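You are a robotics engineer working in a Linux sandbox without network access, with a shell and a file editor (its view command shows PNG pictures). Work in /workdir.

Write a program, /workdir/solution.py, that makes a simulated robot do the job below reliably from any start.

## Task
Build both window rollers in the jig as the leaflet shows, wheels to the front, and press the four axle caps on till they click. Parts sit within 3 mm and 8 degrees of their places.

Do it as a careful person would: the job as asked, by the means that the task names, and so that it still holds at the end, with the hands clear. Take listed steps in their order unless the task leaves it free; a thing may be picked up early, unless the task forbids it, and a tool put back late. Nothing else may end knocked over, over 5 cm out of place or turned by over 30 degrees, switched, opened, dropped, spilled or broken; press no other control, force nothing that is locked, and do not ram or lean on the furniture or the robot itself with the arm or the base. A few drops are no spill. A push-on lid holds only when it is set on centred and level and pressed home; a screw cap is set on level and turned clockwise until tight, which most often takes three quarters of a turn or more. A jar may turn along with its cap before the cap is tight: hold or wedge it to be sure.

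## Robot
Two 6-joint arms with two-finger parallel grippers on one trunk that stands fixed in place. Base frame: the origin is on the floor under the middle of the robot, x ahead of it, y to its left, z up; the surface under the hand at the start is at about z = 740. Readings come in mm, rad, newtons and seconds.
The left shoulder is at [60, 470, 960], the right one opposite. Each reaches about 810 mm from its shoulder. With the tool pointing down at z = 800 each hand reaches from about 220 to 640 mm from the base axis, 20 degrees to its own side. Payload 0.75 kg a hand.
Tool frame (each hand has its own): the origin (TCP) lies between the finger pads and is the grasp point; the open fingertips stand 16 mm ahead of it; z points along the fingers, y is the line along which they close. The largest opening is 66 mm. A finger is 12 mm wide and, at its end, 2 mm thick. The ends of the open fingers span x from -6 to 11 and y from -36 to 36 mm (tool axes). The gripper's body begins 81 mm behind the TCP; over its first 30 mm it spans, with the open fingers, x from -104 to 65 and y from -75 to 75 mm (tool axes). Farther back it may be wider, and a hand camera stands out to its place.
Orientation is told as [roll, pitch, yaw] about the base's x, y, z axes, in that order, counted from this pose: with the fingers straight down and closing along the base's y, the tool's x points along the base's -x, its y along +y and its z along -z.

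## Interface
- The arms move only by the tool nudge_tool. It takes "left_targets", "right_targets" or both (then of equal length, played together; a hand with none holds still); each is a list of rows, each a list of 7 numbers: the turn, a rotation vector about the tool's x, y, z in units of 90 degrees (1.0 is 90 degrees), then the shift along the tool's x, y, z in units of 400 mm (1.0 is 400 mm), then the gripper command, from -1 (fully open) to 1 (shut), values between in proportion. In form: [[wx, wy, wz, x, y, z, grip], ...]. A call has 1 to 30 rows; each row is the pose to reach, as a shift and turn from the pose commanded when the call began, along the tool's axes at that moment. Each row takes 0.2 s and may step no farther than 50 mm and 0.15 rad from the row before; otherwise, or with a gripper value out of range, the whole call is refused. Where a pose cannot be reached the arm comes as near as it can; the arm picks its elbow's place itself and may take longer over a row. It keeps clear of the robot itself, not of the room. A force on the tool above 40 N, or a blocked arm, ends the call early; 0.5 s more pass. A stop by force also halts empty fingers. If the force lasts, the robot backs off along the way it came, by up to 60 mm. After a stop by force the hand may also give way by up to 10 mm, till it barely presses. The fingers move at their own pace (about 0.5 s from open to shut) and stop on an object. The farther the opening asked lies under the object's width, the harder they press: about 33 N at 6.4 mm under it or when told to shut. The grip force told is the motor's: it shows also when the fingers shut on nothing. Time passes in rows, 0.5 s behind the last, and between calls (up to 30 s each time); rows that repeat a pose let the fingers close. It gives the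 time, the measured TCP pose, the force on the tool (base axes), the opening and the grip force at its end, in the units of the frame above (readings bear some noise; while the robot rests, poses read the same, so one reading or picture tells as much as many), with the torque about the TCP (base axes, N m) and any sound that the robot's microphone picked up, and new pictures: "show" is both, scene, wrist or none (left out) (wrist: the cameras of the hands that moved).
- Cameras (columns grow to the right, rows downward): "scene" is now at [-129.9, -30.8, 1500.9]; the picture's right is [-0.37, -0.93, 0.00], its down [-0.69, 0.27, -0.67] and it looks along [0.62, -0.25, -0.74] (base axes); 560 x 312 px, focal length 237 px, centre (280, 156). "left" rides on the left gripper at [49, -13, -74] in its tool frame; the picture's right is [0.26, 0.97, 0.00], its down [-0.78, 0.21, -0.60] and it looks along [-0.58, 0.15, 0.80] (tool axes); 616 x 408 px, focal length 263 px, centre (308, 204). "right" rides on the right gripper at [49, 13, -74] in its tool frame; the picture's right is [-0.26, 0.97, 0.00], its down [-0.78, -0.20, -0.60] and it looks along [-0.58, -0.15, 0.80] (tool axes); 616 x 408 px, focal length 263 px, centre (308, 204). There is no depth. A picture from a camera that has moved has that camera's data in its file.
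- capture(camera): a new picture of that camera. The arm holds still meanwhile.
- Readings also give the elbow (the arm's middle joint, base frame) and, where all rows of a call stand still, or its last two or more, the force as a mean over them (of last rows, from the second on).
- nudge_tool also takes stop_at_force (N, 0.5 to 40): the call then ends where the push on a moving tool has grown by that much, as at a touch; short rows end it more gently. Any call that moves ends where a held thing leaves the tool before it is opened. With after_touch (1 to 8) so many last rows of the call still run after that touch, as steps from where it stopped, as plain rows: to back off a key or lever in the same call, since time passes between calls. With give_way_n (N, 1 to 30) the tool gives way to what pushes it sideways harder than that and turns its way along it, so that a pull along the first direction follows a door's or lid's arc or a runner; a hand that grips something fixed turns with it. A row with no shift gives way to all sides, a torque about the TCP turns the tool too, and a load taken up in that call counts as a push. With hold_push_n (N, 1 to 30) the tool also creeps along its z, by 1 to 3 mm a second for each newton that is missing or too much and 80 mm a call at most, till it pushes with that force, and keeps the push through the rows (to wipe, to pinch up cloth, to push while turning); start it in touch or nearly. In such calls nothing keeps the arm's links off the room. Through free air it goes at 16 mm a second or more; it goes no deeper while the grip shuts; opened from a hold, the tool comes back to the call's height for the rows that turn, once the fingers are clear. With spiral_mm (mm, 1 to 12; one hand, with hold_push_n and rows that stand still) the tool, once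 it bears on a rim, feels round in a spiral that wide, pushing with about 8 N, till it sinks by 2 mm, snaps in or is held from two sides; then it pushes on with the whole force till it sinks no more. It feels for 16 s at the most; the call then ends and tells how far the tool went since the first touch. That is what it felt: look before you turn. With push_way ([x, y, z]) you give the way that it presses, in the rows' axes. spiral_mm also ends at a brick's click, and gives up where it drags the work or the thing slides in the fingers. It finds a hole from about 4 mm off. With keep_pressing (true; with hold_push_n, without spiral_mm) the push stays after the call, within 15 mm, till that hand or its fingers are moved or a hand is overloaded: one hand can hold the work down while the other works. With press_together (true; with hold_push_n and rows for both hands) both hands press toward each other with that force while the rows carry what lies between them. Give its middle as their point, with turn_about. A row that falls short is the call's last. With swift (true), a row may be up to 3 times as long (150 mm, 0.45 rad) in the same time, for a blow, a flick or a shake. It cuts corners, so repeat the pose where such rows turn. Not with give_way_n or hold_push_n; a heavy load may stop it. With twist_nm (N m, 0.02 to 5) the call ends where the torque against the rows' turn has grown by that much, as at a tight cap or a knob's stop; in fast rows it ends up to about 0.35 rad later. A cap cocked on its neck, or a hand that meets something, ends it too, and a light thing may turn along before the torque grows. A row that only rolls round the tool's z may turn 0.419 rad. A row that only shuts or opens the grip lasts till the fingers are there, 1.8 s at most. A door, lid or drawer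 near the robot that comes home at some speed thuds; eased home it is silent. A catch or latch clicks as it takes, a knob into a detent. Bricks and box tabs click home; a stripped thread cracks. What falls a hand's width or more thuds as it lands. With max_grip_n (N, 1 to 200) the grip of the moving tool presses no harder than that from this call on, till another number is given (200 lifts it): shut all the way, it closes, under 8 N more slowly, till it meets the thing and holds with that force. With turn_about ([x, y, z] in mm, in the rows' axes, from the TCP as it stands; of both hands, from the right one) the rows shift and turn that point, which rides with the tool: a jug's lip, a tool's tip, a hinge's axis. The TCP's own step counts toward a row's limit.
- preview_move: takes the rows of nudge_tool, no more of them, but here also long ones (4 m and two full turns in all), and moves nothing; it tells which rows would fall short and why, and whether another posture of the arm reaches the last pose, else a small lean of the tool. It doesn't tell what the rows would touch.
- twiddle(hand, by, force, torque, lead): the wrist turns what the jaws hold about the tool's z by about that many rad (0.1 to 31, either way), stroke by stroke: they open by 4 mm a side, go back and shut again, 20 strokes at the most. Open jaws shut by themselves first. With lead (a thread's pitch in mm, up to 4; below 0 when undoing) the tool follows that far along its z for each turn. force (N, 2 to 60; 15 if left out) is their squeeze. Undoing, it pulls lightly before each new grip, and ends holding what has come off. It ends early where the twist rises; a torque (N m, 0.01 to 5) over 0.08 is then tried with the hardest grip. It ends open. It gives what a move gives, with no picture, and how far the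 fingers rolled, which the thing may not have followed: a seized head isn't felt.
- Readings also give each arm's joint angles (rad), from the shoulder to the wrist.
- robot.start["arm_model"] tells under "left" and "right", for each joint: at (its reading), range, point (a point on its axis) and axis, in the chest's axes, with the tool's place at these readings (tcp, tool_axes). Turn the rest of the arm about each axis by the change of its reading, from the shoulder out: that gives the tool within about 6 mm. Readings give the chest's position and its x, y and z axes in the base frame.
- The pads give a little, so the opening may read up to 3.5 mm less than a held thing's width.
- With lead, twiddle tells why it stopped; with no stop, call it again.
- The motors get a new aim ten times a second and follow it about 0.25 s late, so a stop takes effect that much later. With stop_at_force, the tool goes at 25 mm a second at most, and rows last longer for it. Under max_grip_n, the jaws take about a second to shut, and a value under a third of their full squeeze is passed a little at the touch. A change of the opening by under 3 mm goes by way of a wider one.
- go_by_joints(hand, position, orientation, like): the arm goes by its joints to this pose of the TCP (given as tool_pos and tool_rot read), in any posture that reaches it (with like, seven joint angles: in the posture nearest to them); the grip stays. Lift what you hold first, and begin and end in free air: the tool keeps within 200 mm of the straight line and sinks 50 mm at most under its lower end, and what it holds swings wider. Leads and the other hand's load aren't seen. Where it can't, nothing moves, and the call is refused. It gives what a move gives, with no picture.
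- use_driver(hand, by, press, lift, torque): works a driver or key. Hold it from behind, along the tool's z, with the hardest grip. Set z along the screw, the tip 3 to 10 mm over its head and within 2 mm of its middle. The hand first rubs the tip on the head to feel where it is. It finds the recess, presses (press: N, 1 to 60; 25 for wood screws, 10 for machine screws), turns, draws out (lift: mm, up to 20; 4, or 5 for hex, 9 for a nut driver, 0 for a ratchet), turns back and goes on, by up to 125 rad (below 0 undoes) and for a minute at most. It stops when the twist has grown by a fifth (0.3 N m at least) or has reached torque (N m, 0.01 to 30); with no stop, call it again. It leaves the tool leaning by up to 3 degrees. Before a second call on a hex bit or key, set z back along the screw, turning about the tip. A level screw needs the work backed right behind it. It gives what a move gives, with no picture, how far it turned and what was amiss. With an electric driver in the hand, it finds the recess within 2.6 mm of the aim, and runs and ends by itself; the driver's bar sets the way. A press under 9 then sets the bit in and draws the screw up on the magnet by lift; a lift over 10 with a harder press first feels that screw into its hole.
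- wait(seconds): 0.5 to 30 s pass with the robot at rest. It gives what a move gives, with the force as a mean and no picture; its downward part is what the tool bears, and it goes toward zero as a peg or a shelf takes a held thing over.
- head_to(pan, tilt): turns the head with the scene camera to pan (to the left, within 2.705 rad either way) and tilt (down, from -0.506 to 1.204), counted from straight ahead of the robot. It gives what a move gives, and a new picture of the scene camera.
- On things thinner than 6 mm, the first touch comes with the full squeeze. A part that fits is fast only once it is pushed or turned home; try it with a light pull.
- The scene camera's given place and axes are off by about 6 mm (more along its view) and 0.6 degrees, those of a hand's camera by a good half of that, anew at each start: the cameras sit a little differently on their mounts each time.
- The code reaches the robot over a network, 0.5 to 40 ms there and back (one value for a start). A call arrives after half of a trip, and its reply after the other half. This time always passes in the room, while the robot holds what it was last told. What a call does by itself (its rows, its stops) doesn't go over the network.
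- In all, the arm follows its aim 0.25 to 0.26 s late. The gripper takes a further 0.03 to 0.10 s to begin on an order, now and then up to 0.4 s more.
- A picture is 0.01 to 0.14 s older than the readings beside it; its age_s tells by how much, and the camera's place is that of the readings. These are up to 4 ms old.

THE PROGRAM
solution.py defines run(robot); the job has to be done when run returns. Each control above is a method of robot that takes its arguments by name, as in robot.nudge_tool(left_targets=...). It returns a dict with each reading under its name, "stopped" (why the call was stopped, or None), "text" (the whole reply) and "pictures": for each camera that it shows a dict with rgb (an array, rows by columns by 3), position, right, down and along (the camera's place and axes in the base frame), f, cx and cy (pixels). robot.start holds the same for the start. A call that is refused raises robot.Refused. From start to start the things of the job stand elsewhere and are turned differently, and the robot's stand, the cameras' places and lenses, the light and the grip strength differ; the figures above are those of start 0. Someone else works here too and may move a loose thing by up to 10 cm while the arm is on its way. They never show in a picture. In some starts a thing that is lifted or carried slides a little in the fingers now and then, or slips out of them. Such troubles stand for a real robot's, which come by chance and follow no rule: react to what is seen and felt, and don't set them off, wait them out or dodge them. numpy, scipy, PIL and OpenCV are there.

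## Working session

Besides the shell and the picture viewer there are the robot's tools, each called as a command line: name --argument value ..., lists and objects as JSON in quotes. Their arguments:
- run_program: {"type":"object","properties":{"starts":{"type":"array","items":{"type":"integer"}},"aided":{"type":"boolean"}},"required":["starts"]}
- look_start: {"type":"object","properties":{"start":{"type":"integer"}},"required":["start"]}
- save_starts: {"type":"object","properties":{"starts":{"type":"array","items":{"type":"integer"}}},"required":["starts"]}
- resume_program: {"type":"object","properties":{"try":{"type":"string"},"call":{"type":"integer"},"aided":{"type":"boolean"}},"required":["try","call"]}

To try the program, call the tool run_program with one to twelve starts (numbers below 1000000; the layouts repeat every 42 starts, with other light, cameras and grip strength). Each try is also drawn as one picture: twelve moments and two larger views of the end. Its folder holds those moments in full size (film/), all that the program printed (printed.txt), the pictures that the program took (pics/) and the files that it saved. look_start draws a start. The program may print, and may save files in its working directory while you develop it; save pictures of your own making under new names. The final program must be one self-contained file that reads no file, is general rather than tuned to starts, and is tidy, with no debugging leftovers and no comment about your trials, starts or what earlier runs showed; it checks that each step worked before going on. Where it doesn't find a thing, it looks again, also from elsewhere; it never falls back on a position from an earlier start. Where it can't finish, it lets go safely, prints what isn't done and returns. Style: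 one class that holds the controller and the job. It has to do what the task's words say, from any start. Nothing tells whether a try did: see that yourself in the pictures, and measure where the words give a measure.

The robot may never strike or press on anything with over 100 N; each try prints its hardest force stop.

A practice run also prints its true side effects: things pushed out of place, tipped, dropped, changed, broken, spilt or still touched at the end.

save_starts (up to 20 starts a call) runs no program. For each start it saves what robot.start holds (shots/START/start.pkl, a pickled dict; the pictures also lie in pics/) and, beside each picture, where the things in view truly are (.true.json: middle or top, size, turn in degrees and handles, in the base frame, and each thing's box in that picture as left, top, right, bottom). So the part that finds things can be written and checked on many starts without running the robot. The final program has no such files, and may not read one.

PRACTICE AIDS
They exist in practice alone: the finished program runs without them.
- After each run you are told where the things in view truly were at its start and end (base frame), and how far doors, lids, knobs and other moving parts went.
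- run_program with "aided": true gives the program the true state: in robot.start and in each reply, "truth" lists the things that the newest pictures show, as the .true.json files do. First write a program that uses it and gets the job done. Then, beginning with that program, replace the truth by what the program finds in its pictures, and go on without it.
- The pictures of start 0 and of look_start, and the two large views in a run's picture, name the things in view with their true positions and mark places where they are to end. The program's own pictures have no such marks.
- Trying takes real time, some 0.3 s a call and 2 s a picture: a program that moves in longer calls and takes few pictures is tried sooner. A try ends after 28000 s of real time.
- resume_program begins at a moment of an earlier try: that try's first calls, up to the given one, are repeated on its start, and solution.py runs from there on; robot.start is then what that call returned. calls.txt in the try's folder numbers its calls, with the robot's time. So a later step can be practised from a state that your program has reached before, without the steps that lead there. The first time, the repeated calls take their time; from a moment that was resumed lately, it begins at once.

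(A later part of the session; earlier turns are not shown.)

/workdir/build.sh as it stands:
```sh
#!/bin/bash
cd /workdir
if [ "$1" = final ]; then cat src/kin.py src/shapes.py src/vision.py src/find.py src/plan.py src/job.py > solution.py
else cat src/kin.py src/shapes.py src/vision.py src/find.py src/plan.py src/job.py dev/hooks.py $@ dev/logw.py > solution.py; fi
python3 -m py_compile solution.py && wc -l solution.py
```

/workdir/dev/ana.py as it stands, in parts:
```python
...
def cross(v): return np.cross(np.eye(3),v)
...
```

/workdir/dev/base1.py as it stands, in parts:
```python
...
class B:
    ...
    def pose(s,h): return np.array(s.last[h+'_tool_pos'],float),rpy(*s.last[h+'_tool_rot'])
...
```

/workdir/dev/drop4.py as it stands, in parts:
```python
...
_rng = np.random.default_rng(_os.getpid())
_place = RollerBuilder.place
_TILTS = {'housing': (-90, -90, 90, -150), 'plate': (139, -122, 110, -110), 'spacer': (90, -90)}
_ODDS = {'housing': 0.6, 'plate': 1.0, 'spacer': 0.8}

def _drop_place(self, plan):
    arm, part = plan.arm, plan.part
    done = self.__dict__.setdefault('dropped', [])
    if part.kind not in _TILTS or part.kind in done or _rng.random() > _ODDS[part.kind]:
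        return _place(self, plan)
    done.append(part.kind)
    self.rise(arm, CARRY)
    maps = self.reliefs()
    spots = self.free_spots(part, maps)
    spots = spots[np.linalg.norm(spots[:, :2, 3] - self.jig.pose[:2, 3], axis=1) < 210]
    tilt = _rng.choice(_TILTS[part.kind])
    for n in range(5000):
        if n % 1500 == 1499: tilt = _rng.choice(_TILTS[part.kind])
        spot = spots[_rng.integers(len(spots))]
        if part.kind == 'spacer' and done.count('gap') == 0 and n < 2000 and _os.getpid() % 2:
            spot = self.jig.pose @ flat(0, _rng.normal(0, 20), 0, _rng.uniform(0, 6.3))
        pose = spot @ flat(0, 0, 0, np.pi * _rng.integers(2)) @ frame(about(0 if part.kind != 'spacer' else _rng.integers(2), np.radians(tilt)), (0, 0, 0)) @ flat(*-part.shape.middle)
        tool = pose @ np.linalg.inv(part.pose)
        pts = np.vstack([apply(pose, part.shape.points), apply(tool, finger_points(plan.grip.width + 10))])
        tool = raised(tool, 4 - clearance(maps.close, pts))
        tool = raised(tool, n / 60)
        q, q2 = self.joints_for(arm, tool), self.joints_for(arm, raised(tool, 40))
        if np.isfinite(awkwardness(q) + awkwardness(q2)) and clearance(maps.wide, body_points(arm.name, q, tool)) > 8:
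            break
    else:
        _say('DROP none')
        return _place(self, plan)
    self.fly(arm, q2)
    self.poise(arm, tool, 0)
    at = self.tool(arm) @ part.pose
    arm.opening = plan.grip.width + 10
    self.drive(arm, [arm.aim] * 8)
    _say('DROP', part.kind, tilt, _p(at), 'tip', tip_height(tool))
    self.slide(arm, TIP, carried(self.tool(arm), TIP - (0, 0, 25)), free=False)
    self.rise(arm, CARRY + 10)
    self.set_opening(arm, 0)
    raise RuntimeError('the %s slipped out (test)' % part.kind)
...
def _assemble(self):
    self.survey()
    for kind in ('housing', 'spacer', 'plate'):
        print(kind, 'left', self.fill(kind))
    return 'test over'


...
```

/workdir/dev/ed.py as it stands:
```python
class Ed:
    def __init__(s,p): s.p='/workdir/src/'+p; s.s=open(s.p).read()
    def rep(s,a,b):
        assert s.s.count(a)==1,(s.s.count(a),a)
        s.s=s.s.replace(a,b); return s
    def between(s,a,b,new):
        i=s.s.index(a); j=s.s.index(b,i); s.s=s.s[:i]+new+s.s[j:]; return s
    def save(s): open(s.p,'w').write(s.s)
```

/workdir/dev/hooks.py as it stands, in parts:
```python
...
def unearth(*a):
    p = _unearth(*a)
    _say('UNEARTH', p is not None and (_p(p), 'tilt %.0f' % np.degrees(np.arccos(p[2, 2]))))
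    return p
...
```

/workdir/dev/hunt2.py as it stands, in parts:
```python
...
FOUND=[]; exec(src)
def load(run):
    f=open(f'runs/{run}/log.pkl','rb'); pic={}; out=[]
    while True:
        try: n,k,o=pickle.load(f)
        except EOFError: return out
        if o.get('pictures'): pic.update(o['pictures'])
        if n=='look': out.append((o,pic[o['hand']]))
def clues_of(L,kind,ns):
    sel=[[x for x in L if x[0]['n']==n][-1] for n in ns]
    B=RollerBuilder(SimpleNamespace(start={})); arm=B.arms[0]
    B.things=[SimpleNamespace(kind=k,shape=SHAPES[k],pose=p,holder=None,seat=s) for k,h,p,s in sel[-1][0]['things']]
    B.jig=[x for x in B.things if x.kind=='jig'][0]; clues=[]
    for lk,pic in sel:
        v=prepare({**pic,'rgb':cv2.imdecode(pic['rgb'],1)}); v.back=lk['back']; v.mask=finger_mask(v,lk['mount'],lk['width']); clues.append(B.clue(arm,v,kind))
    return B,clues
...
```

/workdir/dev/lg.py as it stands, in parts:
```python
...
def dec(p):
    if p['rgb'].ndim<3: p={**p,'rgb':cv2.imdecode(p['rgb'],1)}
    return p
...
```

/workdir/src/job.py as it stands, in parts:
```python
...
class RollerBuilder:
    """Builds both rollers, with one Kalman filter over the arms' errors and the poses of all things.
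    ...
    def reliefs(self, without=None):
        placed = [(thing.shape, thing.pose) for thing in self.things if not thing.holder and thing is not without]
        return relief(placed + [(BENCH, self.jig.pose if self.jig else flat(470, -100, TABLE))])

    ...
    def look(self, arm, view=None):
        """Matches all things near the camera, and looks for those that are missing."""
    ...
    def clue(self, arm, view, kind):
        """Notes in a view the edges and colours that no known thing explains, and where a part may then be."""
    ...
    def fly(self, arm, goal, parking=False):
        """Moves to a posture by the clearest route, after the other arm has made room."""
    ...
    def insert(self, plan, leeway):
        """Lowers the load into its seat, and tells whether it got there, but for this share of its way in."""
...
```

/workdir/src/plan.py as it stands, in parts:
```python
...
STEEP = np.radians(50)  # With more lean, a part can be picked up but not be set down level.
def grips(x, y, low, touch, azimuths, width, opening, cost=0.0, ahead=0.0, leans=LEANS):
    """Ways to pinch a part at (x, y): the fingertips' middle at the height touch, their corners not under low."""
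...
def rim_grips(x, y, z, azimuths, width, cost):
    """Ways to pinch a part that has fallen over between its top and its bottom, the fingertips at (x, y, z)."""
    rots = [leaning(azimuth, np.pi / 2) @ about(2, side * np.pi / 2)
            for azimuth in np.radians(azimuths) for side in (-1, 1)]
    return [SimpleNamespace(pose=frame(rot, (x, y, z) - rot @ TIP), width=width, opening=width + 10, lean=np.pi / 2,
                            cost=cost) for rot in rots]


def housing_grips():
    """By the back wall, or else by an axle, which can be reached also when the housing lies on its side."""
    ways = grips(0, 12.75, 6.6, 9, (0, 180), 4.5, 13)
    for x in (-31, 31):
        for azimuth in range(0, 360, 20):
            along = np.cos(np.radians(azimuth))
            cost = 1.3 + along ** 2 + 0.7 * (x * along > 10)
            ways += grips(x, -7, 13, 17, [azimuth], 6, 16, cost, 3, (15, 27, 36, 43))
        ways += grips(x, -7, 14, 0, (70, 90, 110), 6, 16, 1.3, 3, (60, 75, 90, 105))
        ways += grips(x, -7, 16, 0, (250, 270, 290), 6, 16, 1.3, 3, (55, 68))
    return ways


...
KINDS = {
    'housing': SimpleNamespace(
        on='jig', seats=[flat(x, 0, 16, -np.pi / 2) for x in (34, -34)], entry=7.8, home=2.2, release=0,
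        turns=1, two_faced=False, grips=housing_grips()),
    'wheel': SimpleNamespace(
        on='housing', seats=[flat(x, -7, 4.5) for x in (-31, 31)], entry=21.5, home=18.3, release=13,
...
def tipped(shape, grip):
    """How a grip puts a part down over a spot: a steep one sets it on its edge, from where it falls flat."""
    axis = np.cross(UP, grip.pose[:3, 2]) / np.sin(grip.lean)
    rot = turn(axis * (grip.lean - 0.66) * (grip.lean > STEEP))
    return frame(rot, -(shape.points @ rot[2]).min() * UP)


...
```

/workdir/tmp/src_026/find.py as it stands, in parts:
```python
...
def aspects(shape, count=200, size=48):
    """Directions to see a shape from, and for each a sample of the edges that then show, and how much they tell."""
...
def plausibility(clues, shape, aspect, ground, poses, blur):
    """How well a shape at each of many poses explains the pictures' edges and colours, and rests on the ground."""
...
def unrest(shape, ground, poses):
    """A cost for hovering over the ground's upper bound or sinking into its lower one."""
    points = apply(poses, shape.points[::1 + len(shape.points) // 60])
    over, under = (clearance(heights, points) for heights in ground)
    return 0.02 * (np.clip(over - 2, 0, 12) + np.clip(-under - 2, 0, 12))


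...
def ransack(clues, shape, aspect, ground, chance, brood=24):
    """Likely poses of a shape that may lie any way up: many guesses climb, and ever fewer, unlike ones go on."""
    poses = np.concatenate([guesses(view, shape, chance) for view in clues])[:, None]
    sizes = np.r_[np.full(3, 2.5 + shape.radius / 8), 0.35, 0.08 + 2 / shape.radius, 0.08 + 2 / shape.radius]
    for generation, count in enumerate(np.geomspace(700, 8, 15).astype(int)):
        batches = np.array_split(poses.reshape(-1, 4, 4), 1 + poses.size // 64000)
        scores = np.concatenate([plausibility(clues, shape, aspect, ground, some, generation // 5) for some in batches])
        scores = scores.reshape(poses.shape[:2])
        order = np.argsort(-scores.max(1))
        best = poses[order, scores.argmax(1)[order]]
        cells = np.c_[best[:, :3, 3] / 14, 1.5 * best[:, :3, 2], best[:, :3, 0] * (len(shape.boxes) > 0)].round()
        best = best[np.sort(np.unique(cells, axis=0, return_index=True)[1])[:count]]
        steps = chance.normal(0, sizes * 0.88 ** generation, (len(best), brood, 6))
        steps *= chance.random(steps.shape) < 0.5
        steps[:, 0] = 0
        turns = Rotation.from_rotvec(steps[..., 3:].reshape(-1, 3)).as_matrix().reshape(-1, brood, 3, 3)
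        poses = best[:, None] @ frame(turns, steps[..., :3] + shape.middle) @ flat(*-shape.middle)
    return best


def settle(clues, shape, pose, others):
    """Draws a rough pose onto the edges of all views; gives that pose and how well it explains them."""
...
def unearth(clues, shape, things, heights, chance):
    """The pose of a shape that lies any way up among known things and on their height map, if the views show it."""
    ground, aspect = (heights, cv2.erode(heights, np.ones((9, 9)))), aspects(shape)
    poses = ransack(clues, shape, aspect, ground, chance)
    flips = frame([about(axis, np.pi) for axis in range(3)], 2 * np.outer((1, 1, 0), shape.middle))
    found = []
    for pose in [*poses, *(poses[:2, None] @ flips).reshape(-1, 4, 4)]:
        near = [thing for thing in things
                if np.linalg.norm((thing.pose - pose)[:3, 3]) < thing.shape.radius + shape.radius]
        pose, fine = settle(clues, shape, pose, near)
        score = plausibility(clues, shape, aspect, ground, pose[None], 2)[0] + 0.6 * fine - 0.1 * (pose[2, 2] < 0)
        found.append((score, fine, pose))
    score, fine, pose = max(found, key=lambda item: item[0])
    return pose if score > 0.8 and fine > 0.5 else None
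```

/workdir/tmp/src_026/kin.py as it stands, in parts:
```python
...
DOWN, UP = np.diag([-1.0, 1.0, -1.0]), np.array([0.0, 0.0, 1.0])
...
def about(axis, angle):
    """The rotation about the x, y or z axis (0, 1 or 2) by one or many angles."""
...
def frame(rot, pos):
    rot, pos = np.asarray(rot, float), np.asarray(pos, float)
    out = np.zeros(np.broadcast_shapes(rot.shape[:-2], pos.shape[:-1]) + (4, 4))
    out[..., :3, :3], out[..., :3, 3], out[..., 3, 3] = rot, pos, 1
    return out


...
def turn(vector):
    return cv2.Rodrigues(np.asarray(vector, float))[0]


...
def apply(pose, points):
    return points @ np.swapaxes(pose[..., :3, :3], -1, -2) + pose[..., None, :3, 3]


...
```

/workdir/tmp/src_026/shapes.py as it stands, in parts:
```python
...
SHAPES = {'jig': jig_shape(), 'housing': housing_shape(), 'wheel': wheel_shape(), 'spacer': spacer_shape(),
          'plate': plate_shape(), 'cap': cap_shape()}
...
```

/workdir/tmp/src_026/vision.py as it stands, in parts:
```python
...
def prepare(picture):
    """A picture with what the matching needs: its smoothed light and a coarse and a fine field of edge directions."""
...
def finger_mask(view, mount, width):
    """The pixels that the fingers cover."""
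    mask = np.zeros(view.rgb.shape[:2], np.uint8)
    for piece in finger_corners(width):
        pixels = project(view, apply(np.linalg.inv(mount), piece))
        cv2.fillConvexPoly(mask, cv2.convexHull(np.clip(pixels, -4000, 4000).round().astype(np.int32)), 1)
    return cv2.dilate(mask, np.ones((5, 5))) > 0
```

View /workdir/view/v.png

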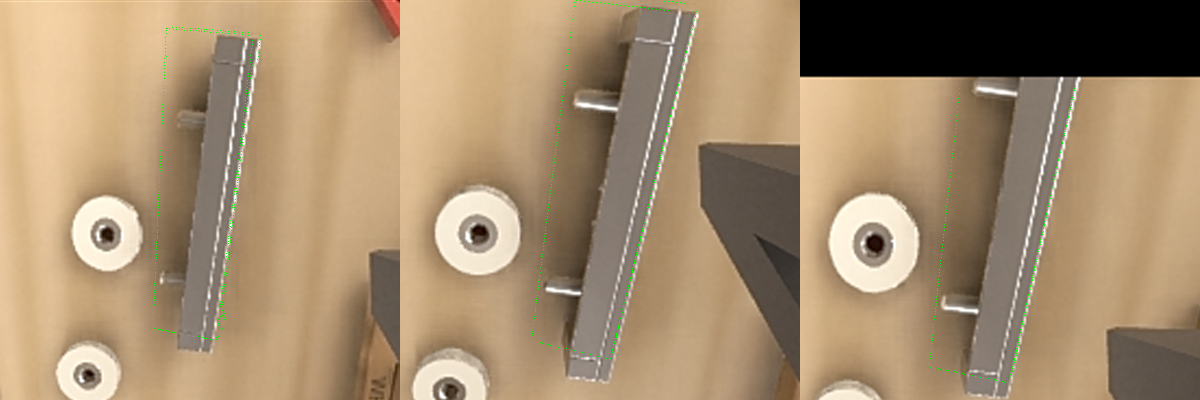

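```bash
cd /workdir && cat > tmp/h3.py <<'EOF'
import sys; sys.argv=['x']; sys.path.insert(0,'dev')
from hunt2 import *
import hunt2
L=load('029_start362'); sh=SHAPES['housing']
true=[p for x in L if x[0]['n']>=481 for k,h,p,s in x[0]['things'] if k=='housing' and not s and p[2,2]<.5][:1]
print(true)
for ns in ((128,130,132),(134,136,138)):
    B,clues=clues_of(L,'housing',ns); h=B.reliefs().close; ground=(h,cv2.erode(h,np.ones((9,9)))); asp=aspects(sh)
    p=true[0] if true else frame(about(2,np.radians(-96.9))@about(0,np.pi/2),(400.5,9.7,755))
    p,fine=settle(clues,sh,p,[]); p,fine=settle(clues,sh,p,[])
    print(p[:3,3],fine,[plausibility(clues,sh,asp,ground,p[None],b)[0] for b in range(3)],unrest(sh,ground,p[None]))
    unearth(clues,sh,B.things,h,np.random.default_rng(1)); FOUND.sort(key=lambda f:-f[0])
    for s,f,q in FOUND[:3]: print('  ',round(s,2),round(f,2),[plausibility(clues,sh,asp,ground,q[None],b)[0].round(2) for b in range(3)])
    for v in clues:
        seen=v.back@p; way=((-seen[:3,:3].T@seen[:3,3]-sh.middle)@asp.ways.T).argmax(); print('   w',asp.weights[way].round(2),asp.ways[way].round(2))
EOF
python3 tmp/h3.py
```

```text
[]
[401.80128449   9.72829727 754.16081549] 0.6605406879749712 [np.float64(0.5182444369007304), np.float64(0.49404348647890345), np.float64(0.47824467063563825)] [0.]
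   0.71 0.6 [np.float64(0.77), np.float64(0.58), np.float64(0.45)]
   0.67 0.45 [np.float64(0.69), np.float64(0.53), np.float64(0.4)]
   0.6 0.45 [np.float64(0.58), np.float64(0.42), np.float64(0.33)]
   w 0.55 [-0.02  1.   -0.09]
   w 0.57 [-0.23  0.97  0.04]
   w 0.58 [0.11 0.99 0.12]
[404.51921009   7.43383438 750.76012287] 0.5906689183570549 [np.float64(0.20113377798510856), np.float64(0.1293626740751374), np.float64(0.08606058021065999)] [0.23176463]
   0.55 0.21 [np.float64(0.64), np.float64(0.51), np.float64(0.42)]
   0.52 0.38 [np.float64(0.54), np.float64(0.41), np.float64(0.29)]
   0.49 0.28 [np.float64(0.45), np.float64(0.37), np.float64(0.32)]
   w 0.57 [ 0.19  0.96 -0.21]
   w 0.58 [0.11 0.99 0.12]
   w 0.49 [ 0.33  0.95 -0.01]
```

```bash
cd /workdir && cat > tmp/h4.py <<'EOF'
import sys; A=sys.argv[1:]; sys.argv=['x']; sys.path.insert(0,'dev')
from hunt2 import *
import hunt2,re,multiprocessing as mp
from lg import dec
cv2.setNumThreads(1)
CASES=[('029_start362','housing',(128,130,132),(401.8,9.7,754.2),91)]
for run,kind,n in (('029_start360','housing',149),('029_start360','plate',967),('029_start361','housing',83),('029_start361','spacer',289),('029_start363','housing',85),('029_start363','spacer',243),('029_start364','housing',89),('029_start365','spacer',286),('029_start365','plate',398),('029_start366','spacer',260),('028_start357','housing',137),('028_start353','spacer',312)):
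    T=open(f'runs/{run}/trace.txt').read().split('\n')
    ns=[int(l.split()[0]) for l in T if ' look ' in l and int(l.split()[0])<=n][-3:]
    l=[l for l in T if 'UNEARTH' in l and int(l.split()[0])==n][0]; v=list(map(float,re.findall(r'-?\d+\.?\d*',l)))
    CASES.append((run,kind,ns,v[1:4],v[5]))
def one(c):
    run,kind,ns,at,tilt=c; L=load(run); B,clues=clues_of(L,kind,ns); out=[]
    for seed in (1,2):
        t=time.process_time(); p=unearth(clues,SHAPES[kind],B.things,B.reliefs().close,np.random.default_rng(seed)); s,f,q=max(FOUND,key=lambda f:f[0])
        out.append('%s %.2f/%.2f d%.0f t%.0f (%.0fs)'%('ok ' if p is not None else 'NO ',s,f,np.linalg.norm(q[:3,3]-at),np.degrees(np.arccos(q[2,2]))-tilt,time.process_time()-t))
    return run[-3:]+' '+kind+' '+' | '.join(out)
with mp.Pool(2) as P:
    for r in P.imap(one,CASES): print(r,flush=True)
EOF
python3 - <<'EOF'
import sys; sys.path.insert(0,'dev')
from ed import Ed
e=Ed('find.py')
e.rep("""        order = np.argsort(-scores.max(1))
        best = poses[order, scores.argmax(1)[order]]
""","""        best, scores = poses[np.arange(len(poses)), scores.argmax(1)], scores.max(1)
        on_side = np.abs(best[:, 2, 2]) < 0.4  # These show less of themselves, and would else be crowded out.
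        best = best[np.argsort(-scores - 0.9 * on_side * (scores.max() - scores[on_side].max(initial=0)))]
""")
e.save()
EOF
time python3 tmp/h4.py
```

```text
362 housing NO  0.72/0.38 d15 t-84 (21s) | NO  0.76/0.65 d0 t1 (23s)
360 housing ok  1.01/0.78 d1 t13 (19s) | ok  0.99/0.79 d1 t13 (20s)
360 plate ok  1.32/0.87 d0 t0 (18s) | ok  1.32/0.86 d0 t0 (22s)
361 housing ok  0.97/0.61 d0 t-0 (30s) | ok  0.98/0.63 d0 t-0 (26s)
361 spacer ok  1.02/0.70 d0 t0 (10s) | ok  1.03/0.71 d0 t0 (8s)
363 housing ok  0.95/0.68 d0 t0 (28s) | ok  0.95/0.69 d0 t0 (24s)
363 spacer ok  1.52/0.81 d0 t-0 (10s) | ok  1.53/0.83 d0 t-0 (11s)
364 housing ok  0.98/0.65 d1 t0 (29s) | ok  0.99/0.66 d0 t-0 (29s)
365 spacer ok  1.20/0.87 d0 t0 (10s) | ok  1.19/0.88 d0 t0 (10s)
365 plate ok  1.26/0.79 d0 t0 (20s) | ok  1.26/0.79 d0 t0 (18s)
366 spacer ok  1.17/0.72 d0 t-0 (10s) | ok  1.17/0.72 d0 t-0 (10s)
357 housing ok  1.07/0.71 d0 t-0 (19s) | ok  0.87/0.56 d3 t-11 (16s)
353 spacer ok  1.59/0.86 d0 t0 (9s) | ok  1.59/0.86 d0 t0 (10s)
real	4m0.209s
user	7m52.052s
sys	0m1.501s
```

```bash
cd /workdir && python3 - <<'EOF'
import sys; sys.path.insert(0,'dev')
from ed import Ed
e=Ed('find.py')
e.rep("return pose if score > 0.8 and fine > 0.5 else None","return pose if min(score, 0.85) + fine > 1.35 else None")
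e.save()
e=Ed('plan.py')
e.rep('''    """By the back wall, or else by an axle, which can be reached also when the housing lies on its side."""''','''    """By the back wall, or else by an axle; when it has fallen over, also by the long side that is up."""''')
e.rep("""        ways += grips(x, -7, 16, 0, (250, 270, 290), 6, 16, 1.3, 3, (55, 68))
""","""        ways += rim_grips(0.6 * x, -8, 2.25, range(60, 121, 15), 4.5, 3)
    return ways + rim_grips(0, 8, 7.35, range(240, 301, 15), 14.7, 3)
""").rep("""14.7, 3)
    return ways
""","""14.7, 3)
""")
e.save()
EOF
sed -n 29,42p src/plan.py; python3 dev/fallen2.py 100 hback hfront hinv hjig
```

```text
def housing_grips():
    """By the back wall, or else by an axle; when it has fallen over, also by the long side that is up."""
    ways = grips(0, 12.75, 6.6, 9, (0, 180), 4.5, 13)
    for x in (-31, 31):
        for azimuth in range(0, 360, 20):
            along = np.cos(np.radians(azimuth))
            cost = 1.3 + along ** 2 + 0.7 * (x * along > 10)
            ways += grips(x, -7, 13, 17, [azimuth], 6, 16, cost, 3, (15, 27, 36, 43))
        ways += grips(x, -7, 14, 0, (70, 90, 110), 6, 16, 1.3, 3, (60, 75, 90, 105))
        ways += rim_grips(0.6 * x, -8, 2.25, range(60, 121, 15), 4.5, 3)
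    return ways + rim_grips(0, 8, 7.35, range(240, 301, 15), 14.7, 3)


def spacer_grips():
hback 100/100 {'w6/75': 86, 'w4/90': 12, 'w6/105': 2} bad []
hfront 100/100 {'w15/90': 97, 'w6/43': 3} bad []
hinv 64/100 {'w6/105': 64} bad []
hjig 92/100 {'w15/90': 40, 'w4/90': 24, 'w6/43': 12, 'w6/75': 9, 'w6/105': 7} bad []
```

```bash
cd /workdir && python3 - <<'EOF'
s=open('dev/drop4.py').read()
s=s.replace("_ODDS = {'housing': 0.6,","_ODDS = {'housing': 1.0,").replace("(-90, -90, 90, -150)","(90, 90, 90, -90)")
s=s.replace("for kind in ('housing', 'spacer', 'plate'):","for kind in ('housing',):")
s=s.replace("    done.append(part.kind)\n","    if len(self.__dict__.setdefault('tries', [])) > 2: return _place(self, plan)\n    self.tries.append(1)\n")
s=s.replace("    self.fly(arm, q2)\n","    done.append(part.kind)\n    self.fly(arm, q2)\n")
s=s.replace("        if n % 1500 == 1499: tilt = _rng.choice(_TILTS[part.kind])\n","")
s+='''
_LIMIT = 700
for _g in KINDS['housing'].grips:
    if _g.width == 6 and _g.lean > STEEP: _g.cost += 5
'''
open('dev/drop5.py','w').write(s)
EOF
./build.sh dev/drop5.py
```

```text
1924 solution.py
```

run_program --starts '[367,368,369,370,371,372]'

```text
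start 367: the program ran to its end; ended at 503 s after 219 calls; force stops 0; side effects: none; picture: runs/030_start367/film.png
truly, at the start (base frame, mm): roller housing middle [508.0, 234.0, 753.0], turned -13.0 degrees; red spacer middle [376.0, 269.0, 745.0], turned -62.0 degrees; gold cover plate middle [520.0, -272.0, 749.0], turned -82.0 degrees; nylon wheel middle [339.0, 47.0, 745.0], turned 67.0 degrees; nylon wheel middle [431.0, 122.0, 745.0], turned 120.0 degrees; roller housing middle [319.0, -35.0, 753.0], turned -150.0 degrees; red spacer middle [528.0, 138.0, 745.0], turned -118.0 degrees; gold cover plate middle [445.0, -265.0, 749.0], turned -88.0 degrees; nylon wheel middle [373.0, 199.0, 745.0], turned 97.0 degrees; nylon wheel middle [306.0, 107.0, 745.0], turned 106.0 degrees; black axle cap middle [360.0, -160.0, 746.0], turned -38.0 degrees; black axle cap middle [328.0, -245.0, 746.0], turned 82.0 degrees; black axle cap middle [342.0, -202.0, 746.0], turned 89.0 degrees; black axle cap middle [293.0, -249.0, 746.0], turned 105.0 degrees; clear filter housing middle [440.0, 304.0, 802.0], turned 90.0 degrees; clear filter housing middle [388.0, 389.0, 802.0], turned 90.0 degrees
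truly, at the end (base frame, mm): roller housing middle [519.0, -54.0, 769.0], turned -90.0 degrees; red spacer middle [376.0, 269.0, 745.0], turned -62.0 degrees; gold cover plate middle [520.0, -272.0, 749.0], turned -82.0 degrees; nylon wheel middle [339.0, 47.0, 745.0], turned 67.0 degrees; nylon wheel middle [431.0, 122.0, 745.0], turned 120.0 degrees; roller housing middle [451.0, -54.0, 769.0], turned -90.0 degrees; red spacer middle [528.0, 138.0, 745.0], turned -118.0 degrees; gold cover plate middle [445.0, -265.0, 749.0], turned -88.0 degrees; nylon wheel middle [373.0, 199.0, 745.0], turned 97.0 degrees; nylon wheel middle [306.0, 107.0, 745.0], turned 106.0 degrees; clear filter housing middle [388.0, 389.0, 802.0], turned 90.0 degrees; swan neck spout middle [300.0, 377.0, 810.0], turned -90.0 degrees; grey inlet elbow middle [313.0, 517.0, 755.0], turned -75.0 degrees; red flow knob middle [386.0, 499.0, 750.0], turned -90.0 degrees; clear filter housing middle [440.0, 304.0, 802.0], turned 90.0 degrees; clear filter housing middle [515.0, 372.0, 802.0], turned 90.0 degrees
That did not work: the housing slipped out (test)
That did not work: a housing is not where it was seen
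housing left 0
test over

start 368: the program ran to its end; ended at 708 s after 293 calls; force stops 0; side effects: none; picture: runs/030_start368/film.png
truly, at the start (base frame, mm): roller housing middle [415.0, 44.0, 753.0], turned 15.0 degrees; red spacer middle [490.0, 268.0, 745.0], turned 70.0 degrees; gold cover plate middle [601.0, -223.0, 749.0], turned 20.0 degrees; nylon wheel middle [534.0, 133.0, 745.0], turned 60.0 degrees; nylon wheel middle [590.0, 138.0, 745.0], turned -114.0 degrees; roller housing middle [411.0, -64.0, 753.0], turned -2.0 degrees; red spacer middle [491.0, -17.0, 745.0], turned -160.0 degrees; gold cover plate middle [372.0, -213.0, 749.0], turned -92.0 degrees; nylon wheel middle [382.0, 200.0, 745.0], turned 102.0 degrees; nylon wheel middle [433.0, 178.0, 745.0], turned 76.0 degrees; black axle cap middle [566.0, -152.0, 746.0], turned 104.0 degrees; black axle cap middle [470.0, -154.0, 746.0], turned 63.0 degrees; black axle cap middle [525.0, -130.0, 746.0], turned 78.0 degrees; black axle cap middle [479.0, -260.0, 746.0], turned 61.0 degrees; clear filter housing middle [540.0, 354.0, 802.0], turned 90.0 degrees; swan neck spout middle [400.0, 427.0, 810.0], turned -90.0 degrees
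truly, at the end (base frame, mm): roller housing middle [619.0, -4.0, 769.0], turned -90.0 degrees; red spacer middle [490.0, 268.0, 745.0], turned 70.0 degrees; gold cover plate middle [601.0, -223.0, 749.0], turned 20.0 degrees; nylon wheel middle [534.0, 133.0, 745.0], turned 60.0 degrees; nylon wheel middle [590.0, 138.0, 745.0], turned -114.0 degrees; roller housing middle [551.0, -4.0, 769.0], turned -90.0 degrees; red spacer middle [491.0, -17.0, 745.0], turned -160.0 degrees; gold cover plate middle [372.0, -213.0, 749.0], turned -92.0 degrees; nylon wheel middle [382.0, 200.0, 745.0], turned 102.0 degrees; nylon wheel middle [433.0, 178.0, 745.0], turned 76.0 degrees; black axle cap middle [566.0, -152.0, 746.0], turned 104.0 degrees; black axle cap middle [525.0, -130.0, 746.0], turned 78.0 degrees; black axle cap middle [479.0, -260.0, 746.0], turned 61.0 degrees; swan neck spout middle [400.0, 427.0, 810.0], turned -90.0 degrees; clear filter housing middle [488.0, 439.0, 802.0], turned 90.0 degrees; grey inlet elbow middle [413.0, 567.0, 755.0], turned -75.0 degrees
That did not work: the housing slipped out (test)
That did not work: a housing is not where it was seen
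That did not work: a housing is not where it was seen
housing left 0
test over

start 369: the program ran to its end; ended at 232 s after 108 calls; force stops 0; side effects: none; picture: runs/030_start369/film.png
truly, at the start (base frame, mm): roller housing middle [502.0, 281.0, 753.0], turned -66.0 degrees; red spacer middle [419.0, -5.0, 745.0], turned 17.0 degrees; gold cover plate middle [577.0, -56.0, 749.0], turned 113.0 degrees; nylon wheel middle [481.0, 391.0, 745.0], turned 77.0 degrees; nylon wheel middle [338.0, 188.0, 745.0], turned 13.0 degrees; roller housing middle [345.0, 87.0, 753.0], turned 63.0 degrees; red spacer middle [448.0, -106.0, 745.0], turned -179.0 degrees; gold cover plate middle [505.0, -94.0, 749.0], turned -84.0 degrees; nylon wheel middle [418.0, 293.0, 745.0], turned 74.0 degrees; nylon wheel middle [389.0, 230.0, 745.0], turned 93.0 degrees; black axle cap middle [422.0, 72.0, 746.0], turned -75.0 degrees; black axle cap middle [372.0, -26.0, 746.0], turned 61.0 degrees; black axle cap middle [335.0, -68.0, 746.0], turned 69.0 degrees; black axle cap middle [366.0, -142.0, 746.0], turned 105.0 degrees; clear filter housing middle [490.0, 454.0, 802.0], turned 90.0 degrees; clear filter housing middle [438.0, 539.0, 802.0], turned 90.0 degrees
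truly, at the end (base frame, mm): roller housing middle [501.0, 95.0, 769.0], turned -90.0 degrees; red spacer middle [419.0, -5.0, 745.0], turned 17.0 degrees; gold cover plate middle [577.0, -56.0, 749.0], turned 113.0 degrees; nylon wheel middle [481.0, 391.0, 745.0], turned 77.0 degrees; nylon wheel middle [338.0, 188.0, 745.0], turned 13.0 degrees; roller housing middle [569.0, 96.0, 769.0], turned -90.0 degrees; red spacer middle [448.0, -106.0, 745.0], turned -179.0 degrees; gold cover plate middle [505.0, -94.0, 749.0], turned -84.0 degrees; nylon wheel middle [418.0, 293.0, 745.0], turned 74.0 degrees; nylon wheel middle [389.0, 230.0, 745.0], turned 93.0 degrees; black axle cap middle [422.0, 72.0, 746.0], turned -75.0 degrees; black axle cap middle [372.0, -26.0, 746.0], turned 61.0 degrees; swan neck spout middle [350.0, 527.0, 810.0], turned -90.0 degrees; clear filter housing middle [438.0, 539.0, 802.0], turned 90.0 degrees; clear filter housing middle [490.0, 454.0, 802.0], turned 90.0 degrees; clear filter housing middle [565.0, 522.0, 802.0], turned 90.0 degrees
truly, parts that move: light switch rocker turns from -7 (shut) to 7 (open) degrees: 7 at the start, 7 to 7 on the way, 7 at the end
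That did not work: the housing slipped out (test)
housing left 0
test over

start 370: the program ran to its end; ended at 285 s after 135 calls; force stops 0; side effects: none; picture: runs/030_start370/film.png
truly, at the start (base frame, mm): roller housing middle [485.0, 297.0, 753.0], turned -85.0 degrees; red spacer middle [587.0, 387.0, 745.0], turned 175.0 degrees; gold cover plate middle [478.0, -114.0, 749.0], turned -87.0 degrees; nylon wheel middle [553.0, 307.0, 745.0], turned 96.0 degrees; nylon wheel middle [385.0, 194.0, 745.0], turned 105.0 degrees; roller housing middle [382.0, 439.0, 753.0], turned 163.0 degrees; red spacer middle [334.0, 105.0, 745.0], turned -136.0 degrees; gold cover plate middle [315.0, -50.0, 749.0], turned 99.0 degrees; nylon wheel middle [360.0, 338.0, 745.0], turned 34.0 degrees; nylon wheel middle [405.0, 254.0, 745.0], turned 91.0 degrees; black axle cap middle [380.0, 64.0, 746.0], turned 45.0 degrees; black axle cap middle [426.0, -48.0, 746.0], turned 126.0 degrees; black axle cap middle [403.0, 8.0, 746.0], turned 84.0 degrees; black axle cap middle [337.0, -136.0, 746.0], turned 59.0 degrees; clear filter housing middle [490.0, 455.0, 802.0], turned 90.0 degrees; clear filter housing middle [438.0, 540.0, 802.0], turned 90.0 degrees
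truly, at the end (base frame, mm): roller housing middle [568.0, 96.0, 769.0], turned -90.0 degrees; red spacer middle [587.0, 387.0, 745.0], turned 175.0 degrees; gold cover plate middle [478.0, -114.0, 749.0], turned -87.0 degrees; nylon wheel middle [553.0, 307.0, 745.0], turned 96.0 degrees; nylon wheel middle [365.0, 187.0, 745.0], turned 103.0 degrees; roller housing middle [501.0, 96.0, 769.0], turned -90.0 degrees; red spacer middle [334.0, 105.0, 745.0], turned -136.0 degrees; gold cover plate middle [315.0, -50.0, 749.0], turned 99.0 degrees; nylon wheel middle [360.0, 338.0, 745.0], turned 34.0 degrees; nylon wheel middle [405.0, 254.0, 745.0], turned 91.0 degrees; black axle cap middle [380.0, 64.0, 746.0], turned 45.0 degrees; black axle cap middle [403.0, 8.0, 746.0], turned 84.0 degrees; swan neck spout middle [350.0, 527.0, 810.0], turned -90.0 degrees; clear filter housing middle [438.0, 540.0, 802.0], turned 90.0 degrees; clear filter housing middle [490.0, 455.0, 802.0], turned 90.0 degrees; clear filter housing middle [565.0, 523.0, 802.0], turned 90.0 degrees
truly, parts that move: light switch rocker turns from -7 (shut) to 7 (open) degrees: 7 at the start, 7 to 7 on the way, 7 at the end
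That did not work: the housing slipped out (test)
housing left 0
test over

start 371: the program ran to its end; ended at 256 s after 116 calls; force stops 0; side effects: none; picture: runs/030_start371/film.png
truly, at the start (base frame, mm): roller housing middle [328.0, 114.0, 753.0], turned 77.0 degrees; red spacer middle [462.0, 214.0, 745.0], turned -86.0 degrees; gold cover plate middle [502.0, -131.0, 749.0], turned 74.0 degrees; nylon wheel middle [537.0, 168.0, 745.0], turned 77.0 degrees; nylon wheel middle [485.0, 274.0, 745.0], turned 106.0 degrees; roller housing middle [396.0, 101.0, 753.0], turned -100.0 degrees; red spacer middle [597.0, 197.0, 745.0], turned 153.0 degrees; gold cover plate middle [346.0, -32.0, 749.0], turned -69.0 degrees; nylon wheel middle [357.0, 263.0, 745.0], turned -37.0 degrees; nylon wheel middle [435.0, 269.0, 745.0], turned 94.0 degrees; black axle cap middle [420.0, -81.0, 746.0], turned 77.0 degrees; black axle cap middle [418.0, -177.0, 746.0], turned 112.0 degrees; black axle cap middle [428.0, 13.0, 746.0], turned 110.0 degrees; black axle cap middle [434.0, -114.0, 746.0], turned 107.0 degrees; clear filter housing middle [490.0, 404.0, 802.0], turned 90.0 degrees; clear filter housing middle [438.0, 489.0, 802.0], turned 90.0 degrees
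truly, at the end (base frame, mm): roller housing middle [569.0, 45.0, 769.0], turned -90.0 degrees; red spacer middle [462.0, 214.0, 745.0], turned -86.0 degrees; gold cover plate middle [502.0, -131.0, 749.0], turned 74.0 degrees; nylon wheel middle [537.0, 168.0, 745.0], turned 77.0 degrees; nylon wheel middle [485.0, 274.0, 745.0], turned 106.0 degrees; roller housing middle [501.0, 46.0, 769.0], turned -90.0 degrees; red spacer middle [597.0, 197.0, 745.0], turned 153.0 degrees; gold cover plate middle [346.0, -32.0, 749.0], turned -69.0 degrees; nylon wheel middle [357.0, 263.0, 745.0], turned -37.0 degrees; nylon wheel middle [435.0, 269.0, 745.0], turned 94.0 degrees; black axle cap middle [420.0, -81.0, 746.0], turned 77.0 degrees; black axle cap middle [428.0, 13.0, 746.0], turned 110.0 degrees; swan neck spout middle [350.0, 477.0, 810.0], turned -90.0 degrees; clear filter housing middle [438.0, 489.0, 802.0], turned 90.0 degrees; clear filter housing middle [490.0, 404.0, 802.0], turned 90.0 degrees; grey inlet elbow middle [363.0, 617.0, 755.0], turned -75.0 degrees
That did not work: the housing slipped out (test)
housing left 0
test over

start 372: the program ran to its end; ended at 398 s after 188 calls; force stops 0; side effects: none; picture: runs/030_start372/film.png
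truly, at the start (base frame, mm): roller housing middle [591.0, 327.0, 753.0], turned 18.0 degrees; red spacer middle [376.0, 212.0, 745.0], turned 103.0 degrees; gold cover plate middle [391.0, -232.0, 749.0], turned 177.0 degrees; nylon wheel middle [390.0, 331.0, 745.0], turned 90.0 degrees; nylon wheel middle [492.0, 222.0, 745.0], turned 20.0 degrees; roller housing middle [329.0, 138.0, 753.0], turned 149.0 degrees; red spacer middle [284.0, 20.0, 745.0], turned -130.0 degrees; gold cover plate middle [524.0, -152.0, 749.0], turned -80.0 degrees; nylon wheel middle [331.0, 278.0, 745.0], turned 90.0 degrees; nylon wheel middle [285.0, 222.0, 745.0], turned 69.0 degrees; black axle cap middle [357.0, -101.0, 746.0], turned 169.0 degrees; black axle cap middle [392.0, -131.0, 746.0], turned -63.0 degrees; black axle cap middle [443.0, -159.0, 746.0], turned 53.0 degrees; black axle cap middle [338.0, -156.0, 746.0], turned -93.0 degrees; clear filter housing middle [440.0, 404.0, 802.0], turned 90.0 degrees; clear filter housing middle [388.0, 489.0, 802.0], turned 90.0 degrees
truly, at the end (base frame, mm): roller housing middle [519.0, 46.0, 769.0], turned -90.0 degrees; red spacer middle [376.0, 212.0, 745.0], turned 103.0 degrees; gold cover plate middle [391.0, -232.0, 749.0], turned 177.0 degrees; nylon wheel middle [390.0, 331.0, 745.0], turned 90.0 degrees; nylon wheel middle [498.0, 227.0, 745.0], turned 15.0 degrees; roller housing middle [451.0, 45.0, 769.0], turned -90.0 degrees; red spacer middle [284.0, 20.0, 745.0], turned -130.0 degrees; gold cover plate middle [524.0, -152.0, 749.0], turned -80.0 degrees; nylon wheel middle [331.0, 278.0, 745.0], turned 90.0 degrees; nylon wheel middle [285.0, 222.0, 745.0], turned 69.0 degrees; black axle cap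 middle [357.0, -101.0, 746.0], turned 169.0 degrees; clear filter housing middle [388.0, 489.0, 802.0], turned 90.0 degrees; swan neck spout middle [300.0, 477.0, 810.0], turned -90.0 degrees; clear filter housing middle [440.0, 404.0, 802.0], turned 90.0 degrees; clear filter housing middle [515.0, 472.0, 802.0], turned 90.0 degrees; grey inlet elbow middle [313.0, 617.0, 755.0], turned -75.0 degrees
truly, parts that move: light switch rocker turns from -7 (shut) to 7 (open) degrees: 7 at the start, 7 to 7 on the way, 7 at the end
That did not work: a housing is not where it was seen
That did not work: the housing slipped out (test)
That did not work: the housing does not go in
housing left 0
test over
```

```bash
cd /workdir; for s in 367 368 369 370 371 372; do echo == $s; grep 'DROP\|UNEARTH\|CRASH\|PLAN\|MISHAP' runs/030_start$s/trace.txt | cut -c1-135; done; grep -A150 'PLAN' runs/030_start372/trace.txt | grep 'lower to\|MISHAP\|PLAN\|held' | tail -50 | cut -c1-130
```

```text
== 367
  26 PLAN housing right grip w6 az80 lean15 cost 1.4 [ 322.   -37.9  739.8 -149.2] -> [523.2 -55.2 756.  -89.6] seat clock 67.7 cpu 26
  42 DROP housing -90 [ 350.1  -64.5  785.4 -149.8] tip 54.09747782220086
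  80   UNEARTH (array([ 350.3,  -67.6,  754.2, -141.6]), 'tilt 90')
  80 PLAN housing right grip w4 az105 lean90 cost 4.7 [ 350.3  -67.6  754.2 -141.6] -> [324.4 -71.6 762.8  60.6] HOP clock 191.1 cpu 68
 104 PLAN housing right grip w4 az180 lean15 cost 0.5 [324.1 -70.8 740.   60.3] -> [455.3 -55.4 755.9 -89.5] seat clock 253.9 cpu 71
 107   MISHAP confirm a housing is not where it was seen
 141   UNEARTH (array([317.5, -65.8, 753.5,  61.6]), 'tilt 90')
 141 PLAN housing left grip w4 az90 lean90 cost 4.9 [317.5 -65.8 753.5  61.6] -> [291.7 198.6 751.3  90.7] HOP clock 341.1 cpu 113
 163 PLAN housing left grip w4 az0 lean33 cost 1.0 [296.1 199.3 740.   88.4] -> [453.4 -54.2 755.9 -89.3] seat clock 395.0 cpu 116
 191 PLAN housing left grip w6 az80 lean36 cost 1.7 [506.5 235.6 739.9 -11.8] -> [521.3 -52.9 755.9 -89.3] seat clock 448.7 cpu 122
== 368
  26 PLAN housing right grip w6 az100 lean27 cost 2.2 [411.4 -63.  740.   -2.1] -> [551.8  -3.4 756.  -90.1] seat clock 71.5 cpu 31
  42 DROP housing -90 [ 458.1 -111.6  761.6   59.7] tip 28.90882380534447
  80   UNEARTH (array([ 458.1, -111.8,  754.8,   58.7]), 'tilt 90')
  80 PLAN housing right grip w4 az75 lean90 cost 6.5 [ 458.1 -111.8  754.8   58.7] -> [420.7 -48.7 762.8 -89.9] HOP clock 194.2 cpu 68
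 103 PLAN housing left grip w6 az80 lean27 cost 1.8 [422.  -46.6 740.  -90. ] -> [551.8  -3.5 756.  -89.9] seat clock 250.0 cpu 72
 108   MISHAP confirm a housing is not where it was seen
 142   UNEARTH (array([432.6, -48.5, 753.3, -95.9]), 'tilt 87')
 142 PLAN housing left grip w4 az75 lean90 cost 7.0 [432.6 -48.5 753.3 -95.9] -> [ 451.1 -108.5  762.7 -120. ] HOP clock 351.9 cpu 118
 166 PLAN housing right grip w6 az80 lean36 cost 2.7 [ 450.6 -107.4  740.  -120.2] -> [552.   -3.3 755.9 -89.9] seat clock 417.0 cpu 12
 171   MISHAP confirm a housing is not where it was seen
 205   UNEARTH (array([ 458.7, -111.7,  754.5, -127.3]), 'tilt 90')
 205 PLAN housing right grip w6 az100 lean43 cost 6.5 [ 458.7 -111.7  754.5 -127.3] -> [552.1  -3.6 755.9 -89.9] seat clock 517.3 cpu 1
 230 PLAN housing right grip w4 az0 lean25 cost 5.3 [416.3  44.7 739.8  15.4] -> [ 421.  -138.7  740.   -90. ] HOP clock 578.2 cpu 169
 252 PLAN housing left grip w6 az60 lean43 cost 3.5 [ 419.8 -139.3  740.   -90.2] -> [620.3  -4.  755.9 -90. ] seat clock 621.4 cpu 173
== 369
  26 PLAN housing left grip w4 az0 lean5 cost 0.9 [508.7 276.8 740.  -66.1] -> [506.6  91.  756.  -90.5] seat clock 62.2 cpu 21
  44 DROP housing 90 [565.1 260.6 808.  -60.5] tip 84.24335173944655
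  53 PLAN housing left grip w4 az0 lean25 cost 1.1 [572.7 273.3 740.  -73.5] -> [506.3  91.8 756.  -90.4] seat clock 124.1 cpu 27
  79 PLAN housing left grip w6 az100 lean15 cost 1.6 [349.8  84.5 739.9  62.5] -> [574.4  91.5 756.  -90.3] seat clock 174.5 cpu 33
== 370
  26 PLAN housing left grip w6 az100 lean15 cost 1.7 [480.5 308.5 740.  -83.5] -> [501.6 106.3 756.  -88.6] seat clock 69.4 cpu 27
  44 DROP housing 90 [463.4 302.8 901.5 -58.5] tip 148.34318211113168
  53 PLAN housing left grip w6 az100 lean15 cost 1.5 [466.5 324.6 740.  -77.2] -> [568.9 108.7 756.  -88.6] seat clock 131.7 cpu 36
  87 PLAN housing left grip w6 az-80 lean27 cost 3.1 [374.  447.7 739.9 164.8] -> [ 487.   241.8  739.8 -178.7] HOP clock 194.1 cpu 44
 108 PLAN housing left grip w4 az0 lean15 cost 0.6 [ 487.3  243.2  740.  -179.1] -> [501.9 107.6 755.9 -88.6] seat clock 232.1 cpu 47
== 371
  26 PLAN housing left grip w4 az0 lean15 cost 0.9 [392.3  98.7 740.  -99.6] -> [496.7  44.  756.  -89.9] seat clock 69.8 cpu 28
  43 DROP housing 90 [391.  171.1 829.1 150.1] tip 102.45263378239872
  51 PLAN housing left grip w4 az0 lean25 cost 1.2 [398.8 185.  740.  145.1] -> [496.4  45.  756.  -89.8] seat clock 125.5 cpu 36
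  78 PLAN housing left grip w6 az80 lean15 cost 1.6 [323.1 113.1 739.9  76.5] -> [564.4  44.8 756.  -89.9] seat clock 178.7 cpu 44
== 372
  26 PLAN housing left grip w6 az100 lean15 cost 1.7 [329.6 135.8 740.  -31.2] -> [519.6  43.  756.  -90.3] seat clock 67.0 cpu 26
  30   MISHAP confirm a housing is not where it was seen
  33 PLAN housing left grip w4 az0 lean15 cost 0.5 [329.6 136.7 740.  149. ] -> [451.7  43.3 756.  -90.3] seat clock 89.0 cpu 28
  49 DROP housing -90 [343.1  84.2 834.8 -60.5] tip 83.75962256079492
  57 PLAN housing left grip w6 az100 lean15 cost 1.4 [359.6 140.6 740.  -33. ] -> [451.5  43.  756.  -90.4] seat clock 138.3 cpu 35
  83 PLAN housing left grip w6 az20 lean27 cost 3.2 [593.7 325.  740.   18.1] -> [519.3  42.5 756.  -90.4] seat clock 190.9 cpu 43
 137  MISHAP place the housing does not go in
 150 PLAN housing left grip w4 az0 lean33 cost 3.4 [583.5 332.1 740.   41.7] -> [515.6  36.  756.  -90. ] seat clock 321.7 cpu 58
  75   lower to 14.3 got 12.6 [-6.3, 7.6, -0.3]
  76    held [ 10.2  -29.29  34.72] tilt [-0.48  0.04] w 5.0
  77   lower to 10.3 got 11.4 [-4.0, 4.9, -0.4]
  78   lower to 2.3 got 2.3 [-3.6, 4.7, 1.9]
  79   lower to -1.5 got 0.3 [-5.4, 8.3, 4.1]
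  83 PLAN housing left grip w6 az20 lean27 cost 3.2 [593.7 325.  740.   18.1] -> [519.3  42.5 756.  -90.4] seat clock 190.9 cpu 43
  94   held [23.57  3.86 43.1 ] tilt [3.76 0.35] w 5.0
  99   held [23.6   3.68 42.89] tilt [-0.78 -3.14] w 5.0
 101    held [23.48  3.6  42.52] tilt [ 0.46 -0.3 ] w 5.0
 103    held [23.42  3.54 42.21] tilt [-0.   -0.46] w 5.0
 104   lower to 14.3 got 15.0 [-6.2, 3.6, 0.3]
 105    held [23.56  3.52 41.92] tilt [-0.47 -0.77] w 5.0
 106   lower to 10.3 got 6.8 [1.4, -1.8, 1.6]
 107   lower to 2.3 got 4.6 [-8.4, 7.3, 6.0]
 108   lower to -1.5 got 2.7 [-13.8, 12.2, 8.6]
 109   lower to -1.5 got 2.7 [-11.9, 9.9, 8.2]
 111    held [23.56  3.4  41.7 ] tilt [-0.18 -0.62] w 4.8
 112   lower to 14.3 got 15.1 [-4.8, 2.7, -0.7]
 113    held [23.51  3.34 41.48] tilt [-0.52 -0.77] w 4.8
 114   lower to 10.3 got 12.1 [-3.6, 1.9, 0.2]
 115   lower to 2.3 got 4.6 [-8.2, 7.5, 6.1]
 116   lower to -1.5 got 4.1 [-11.7, 9.1, 8.8]
 117   lower to -1.5 got 4.0 [-9.5, 7.0, 9.0]
 119    held [24.43  3.41 41.65] tilt [-1.31 -0.15] w 4.8
 121    held [24.67  3.52 41.7 ] tilt [-0.66 -0.35] w 4.8
 122   lower to 14.3 got 15.3 [-1.0, 0.9, 0.9]
 123    held [24.68  3.59 41.74] tilt [-0.82 -0.03] w 4.8
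 124   lower to 10.3 got 9.3 [-5.5, 3.9, -0.4]
 125   lower to 2.3 got 3.5 [-3.3, 4.2, 1.9]
 126   lower to -1.5 got 3.5 [-9.7, 8.2, 7.5]
 127   lower to -1.5 got 3.4 [-7.1, 7.0, 7.5]
 129    held [24.88  3.57 41.74] tilt [-1.04 -0.65] w 4.8
 131    held [24.91  3.58 41.65] tilt [-0.77 -0.45] w 4.8
 132   lower to 14.3 got 14.8 [-4.6, 4.2, 0.5]
 133    held [25.11  3.47 41.29] tilt [-1.59 -0.87] w 4.8
 134   lower to 10.3 got 10.4 [-6.9, 5.1, 0.3]
 135   lower to 2.3 got 4.2 [-6.9, 5.3, 2.7]
 136   lower to -1.5 got 3.9 [-9.7, 7.8, 8.3]
 137   lower to -1.5 got 3.8 [-11.3, 9.2, 9.5]
 137  MISHAP place the housing does not go in
 150 PLAN housing left grip w4 az0 lean33 cost 3.4 [583.5 332.1 740.   41.7] -> [515.6  36.  756.  -90. ] seat clock 321.7 cpu 58
 169   held [-3.2  12.85 24.64] tilt [-0.03  0.25] w 3.8
 173   held [-3.29 12.9  24.78] tilt [ 0.6  -0.75] w 3.8
 175    held [-3.37 12.88 24.89] tilt [ 0.04 -0.52] w 3.8
 177    held [-3.4  12.87 24.98] tilt [-0.08 -0.11] w 3.8
 178   lower to 14.3 got 15.3 [-7.1, 3.8, 1.5]
 179    held [-3.42 12.87 25.04] tilt [-0.21 -0.19] w 3.8
 180   lower to 10.3 got 13.9 [-3.5, 2.3, 1.5]
 181   lower to 2.3 got 6.2 [-4.4, 3.8, 2.3]
 182   lower to -1.5 got -0.1 [-6.2, 3.7, 2.4]
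```

```bash
cd /workdir && python3 - <<'EOF'
import sys; sys.path.insert(0,'dev')
from ed import Ed
e=Ed('plan.py')
e.rep("""    axis = np.cross(UP, grip.pose[:3, 2]) / np.sin(grip.lean)
    rot = turn(axis * (grip.lean - 0.66) * (grip.lean > STEEP))
""","""    edge = np.round(0.9 * np.cross(UP, grip.pose[:3, 2]) / np.sin(grip.lean))
    rot = turn(edge / np.linalg.norm(edge) * (grip.lean - 0.66) * (grip.lean > STEEP))
""")
e.save()
EOF
cat > dev/hunt3.py <<'EOF'
"""hunt3.py SRC: unearth on the stored drops"""
import sys,time; sys.path.insert(0,'dev')
from lg import *
import multiprocessing as mp
exec(''.join(open(f'{sys.argv[1]}/{n}.py').read() for n in ('kin','shapes','vision','find','plan','job')))
cv2.setNumThreads(1)
D=pickle.load(open('tmp/drops.pkl','rb'))
def one(i):
    d=D[i]; B=RollerBuilder(SimpleNamespace(start={})); arm=B.arms[0]; clues=[]; t=d['truth']; look=d['views'][-1][1]
    B.things=[SimpleNamespace(kind=k,shape=SHAPES[k],pose=p,holder=None,seat=s) for k,h,p,s in look['things']]
    B.jig=[x for x in B.things if x.kind=='jig'][0]; off=np.r_[B.jig.pose[:2,3]-d['jig'],0]
    c=np.array(t['centre'])+off if t else np.zeros(3)
    B.things=[x for x in B.things if x.seat or x.kind!=d['kind'] or np.linalg.norm(x.pose[:2,3]-c[:2])>20]
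    B.things=[x for x in B.things if x.kind!=d["kind"] or np.linalg.norm(x.pose[:2,3]-c[:2])>8]
    for pic,lk,_ in d['views']:
        v=prepare(dec(pic)); v.back=lk['back']; v.mask=finger_mask(v,lk['mount'],lk['width']); clues.append(B.clue(arm,v,d['kind']))
    sh=SHAPES[d['kind']]; p=unearth(clues,sh,B.things,B.reliefs().close,np.random.default_rng(1))
    if p is None: return '%d%s:none'%(i,d['kind'][0])
    m=apply(p,np.array([[0,0,sh.height/2]]))[0]
    ok=t and np.linalg.norm(m-c)<9 and min(abs(a-t.get("tilt",0)) for a in [np.degrees(np.arccos(p[2,2]))]+[np.degrees(np.arccos(-p[2,2]))]*(d["kind"] in ("wheel","spacer")))<16
    return '' if ok else '%d%s:WRONG'%(i,d['kind'][0])
with mp.Pool(2) as P: R=P.map(one,range(len(D)),1)
print(sys.argv[1],len(R),'ok',R.count(''),*filter(None,R))
EOF
python3 -c "
import pickle; print(len(pickle.load(open('tmp/drops.pkl','rb'))))"; time python3 dev/hunt3.py src
```

```text
41
src 41 ok 30 0h:WRONG 3c:WRONG 4c:WRONG 9w:none 15c:WRONG 17s:WRONG 19c:WRONG 24c:none 25c:WRONG 32s:WRONG 38c:WRONG
real	5m25.018s
user	10m35.669s
sys	0m4.907s
```

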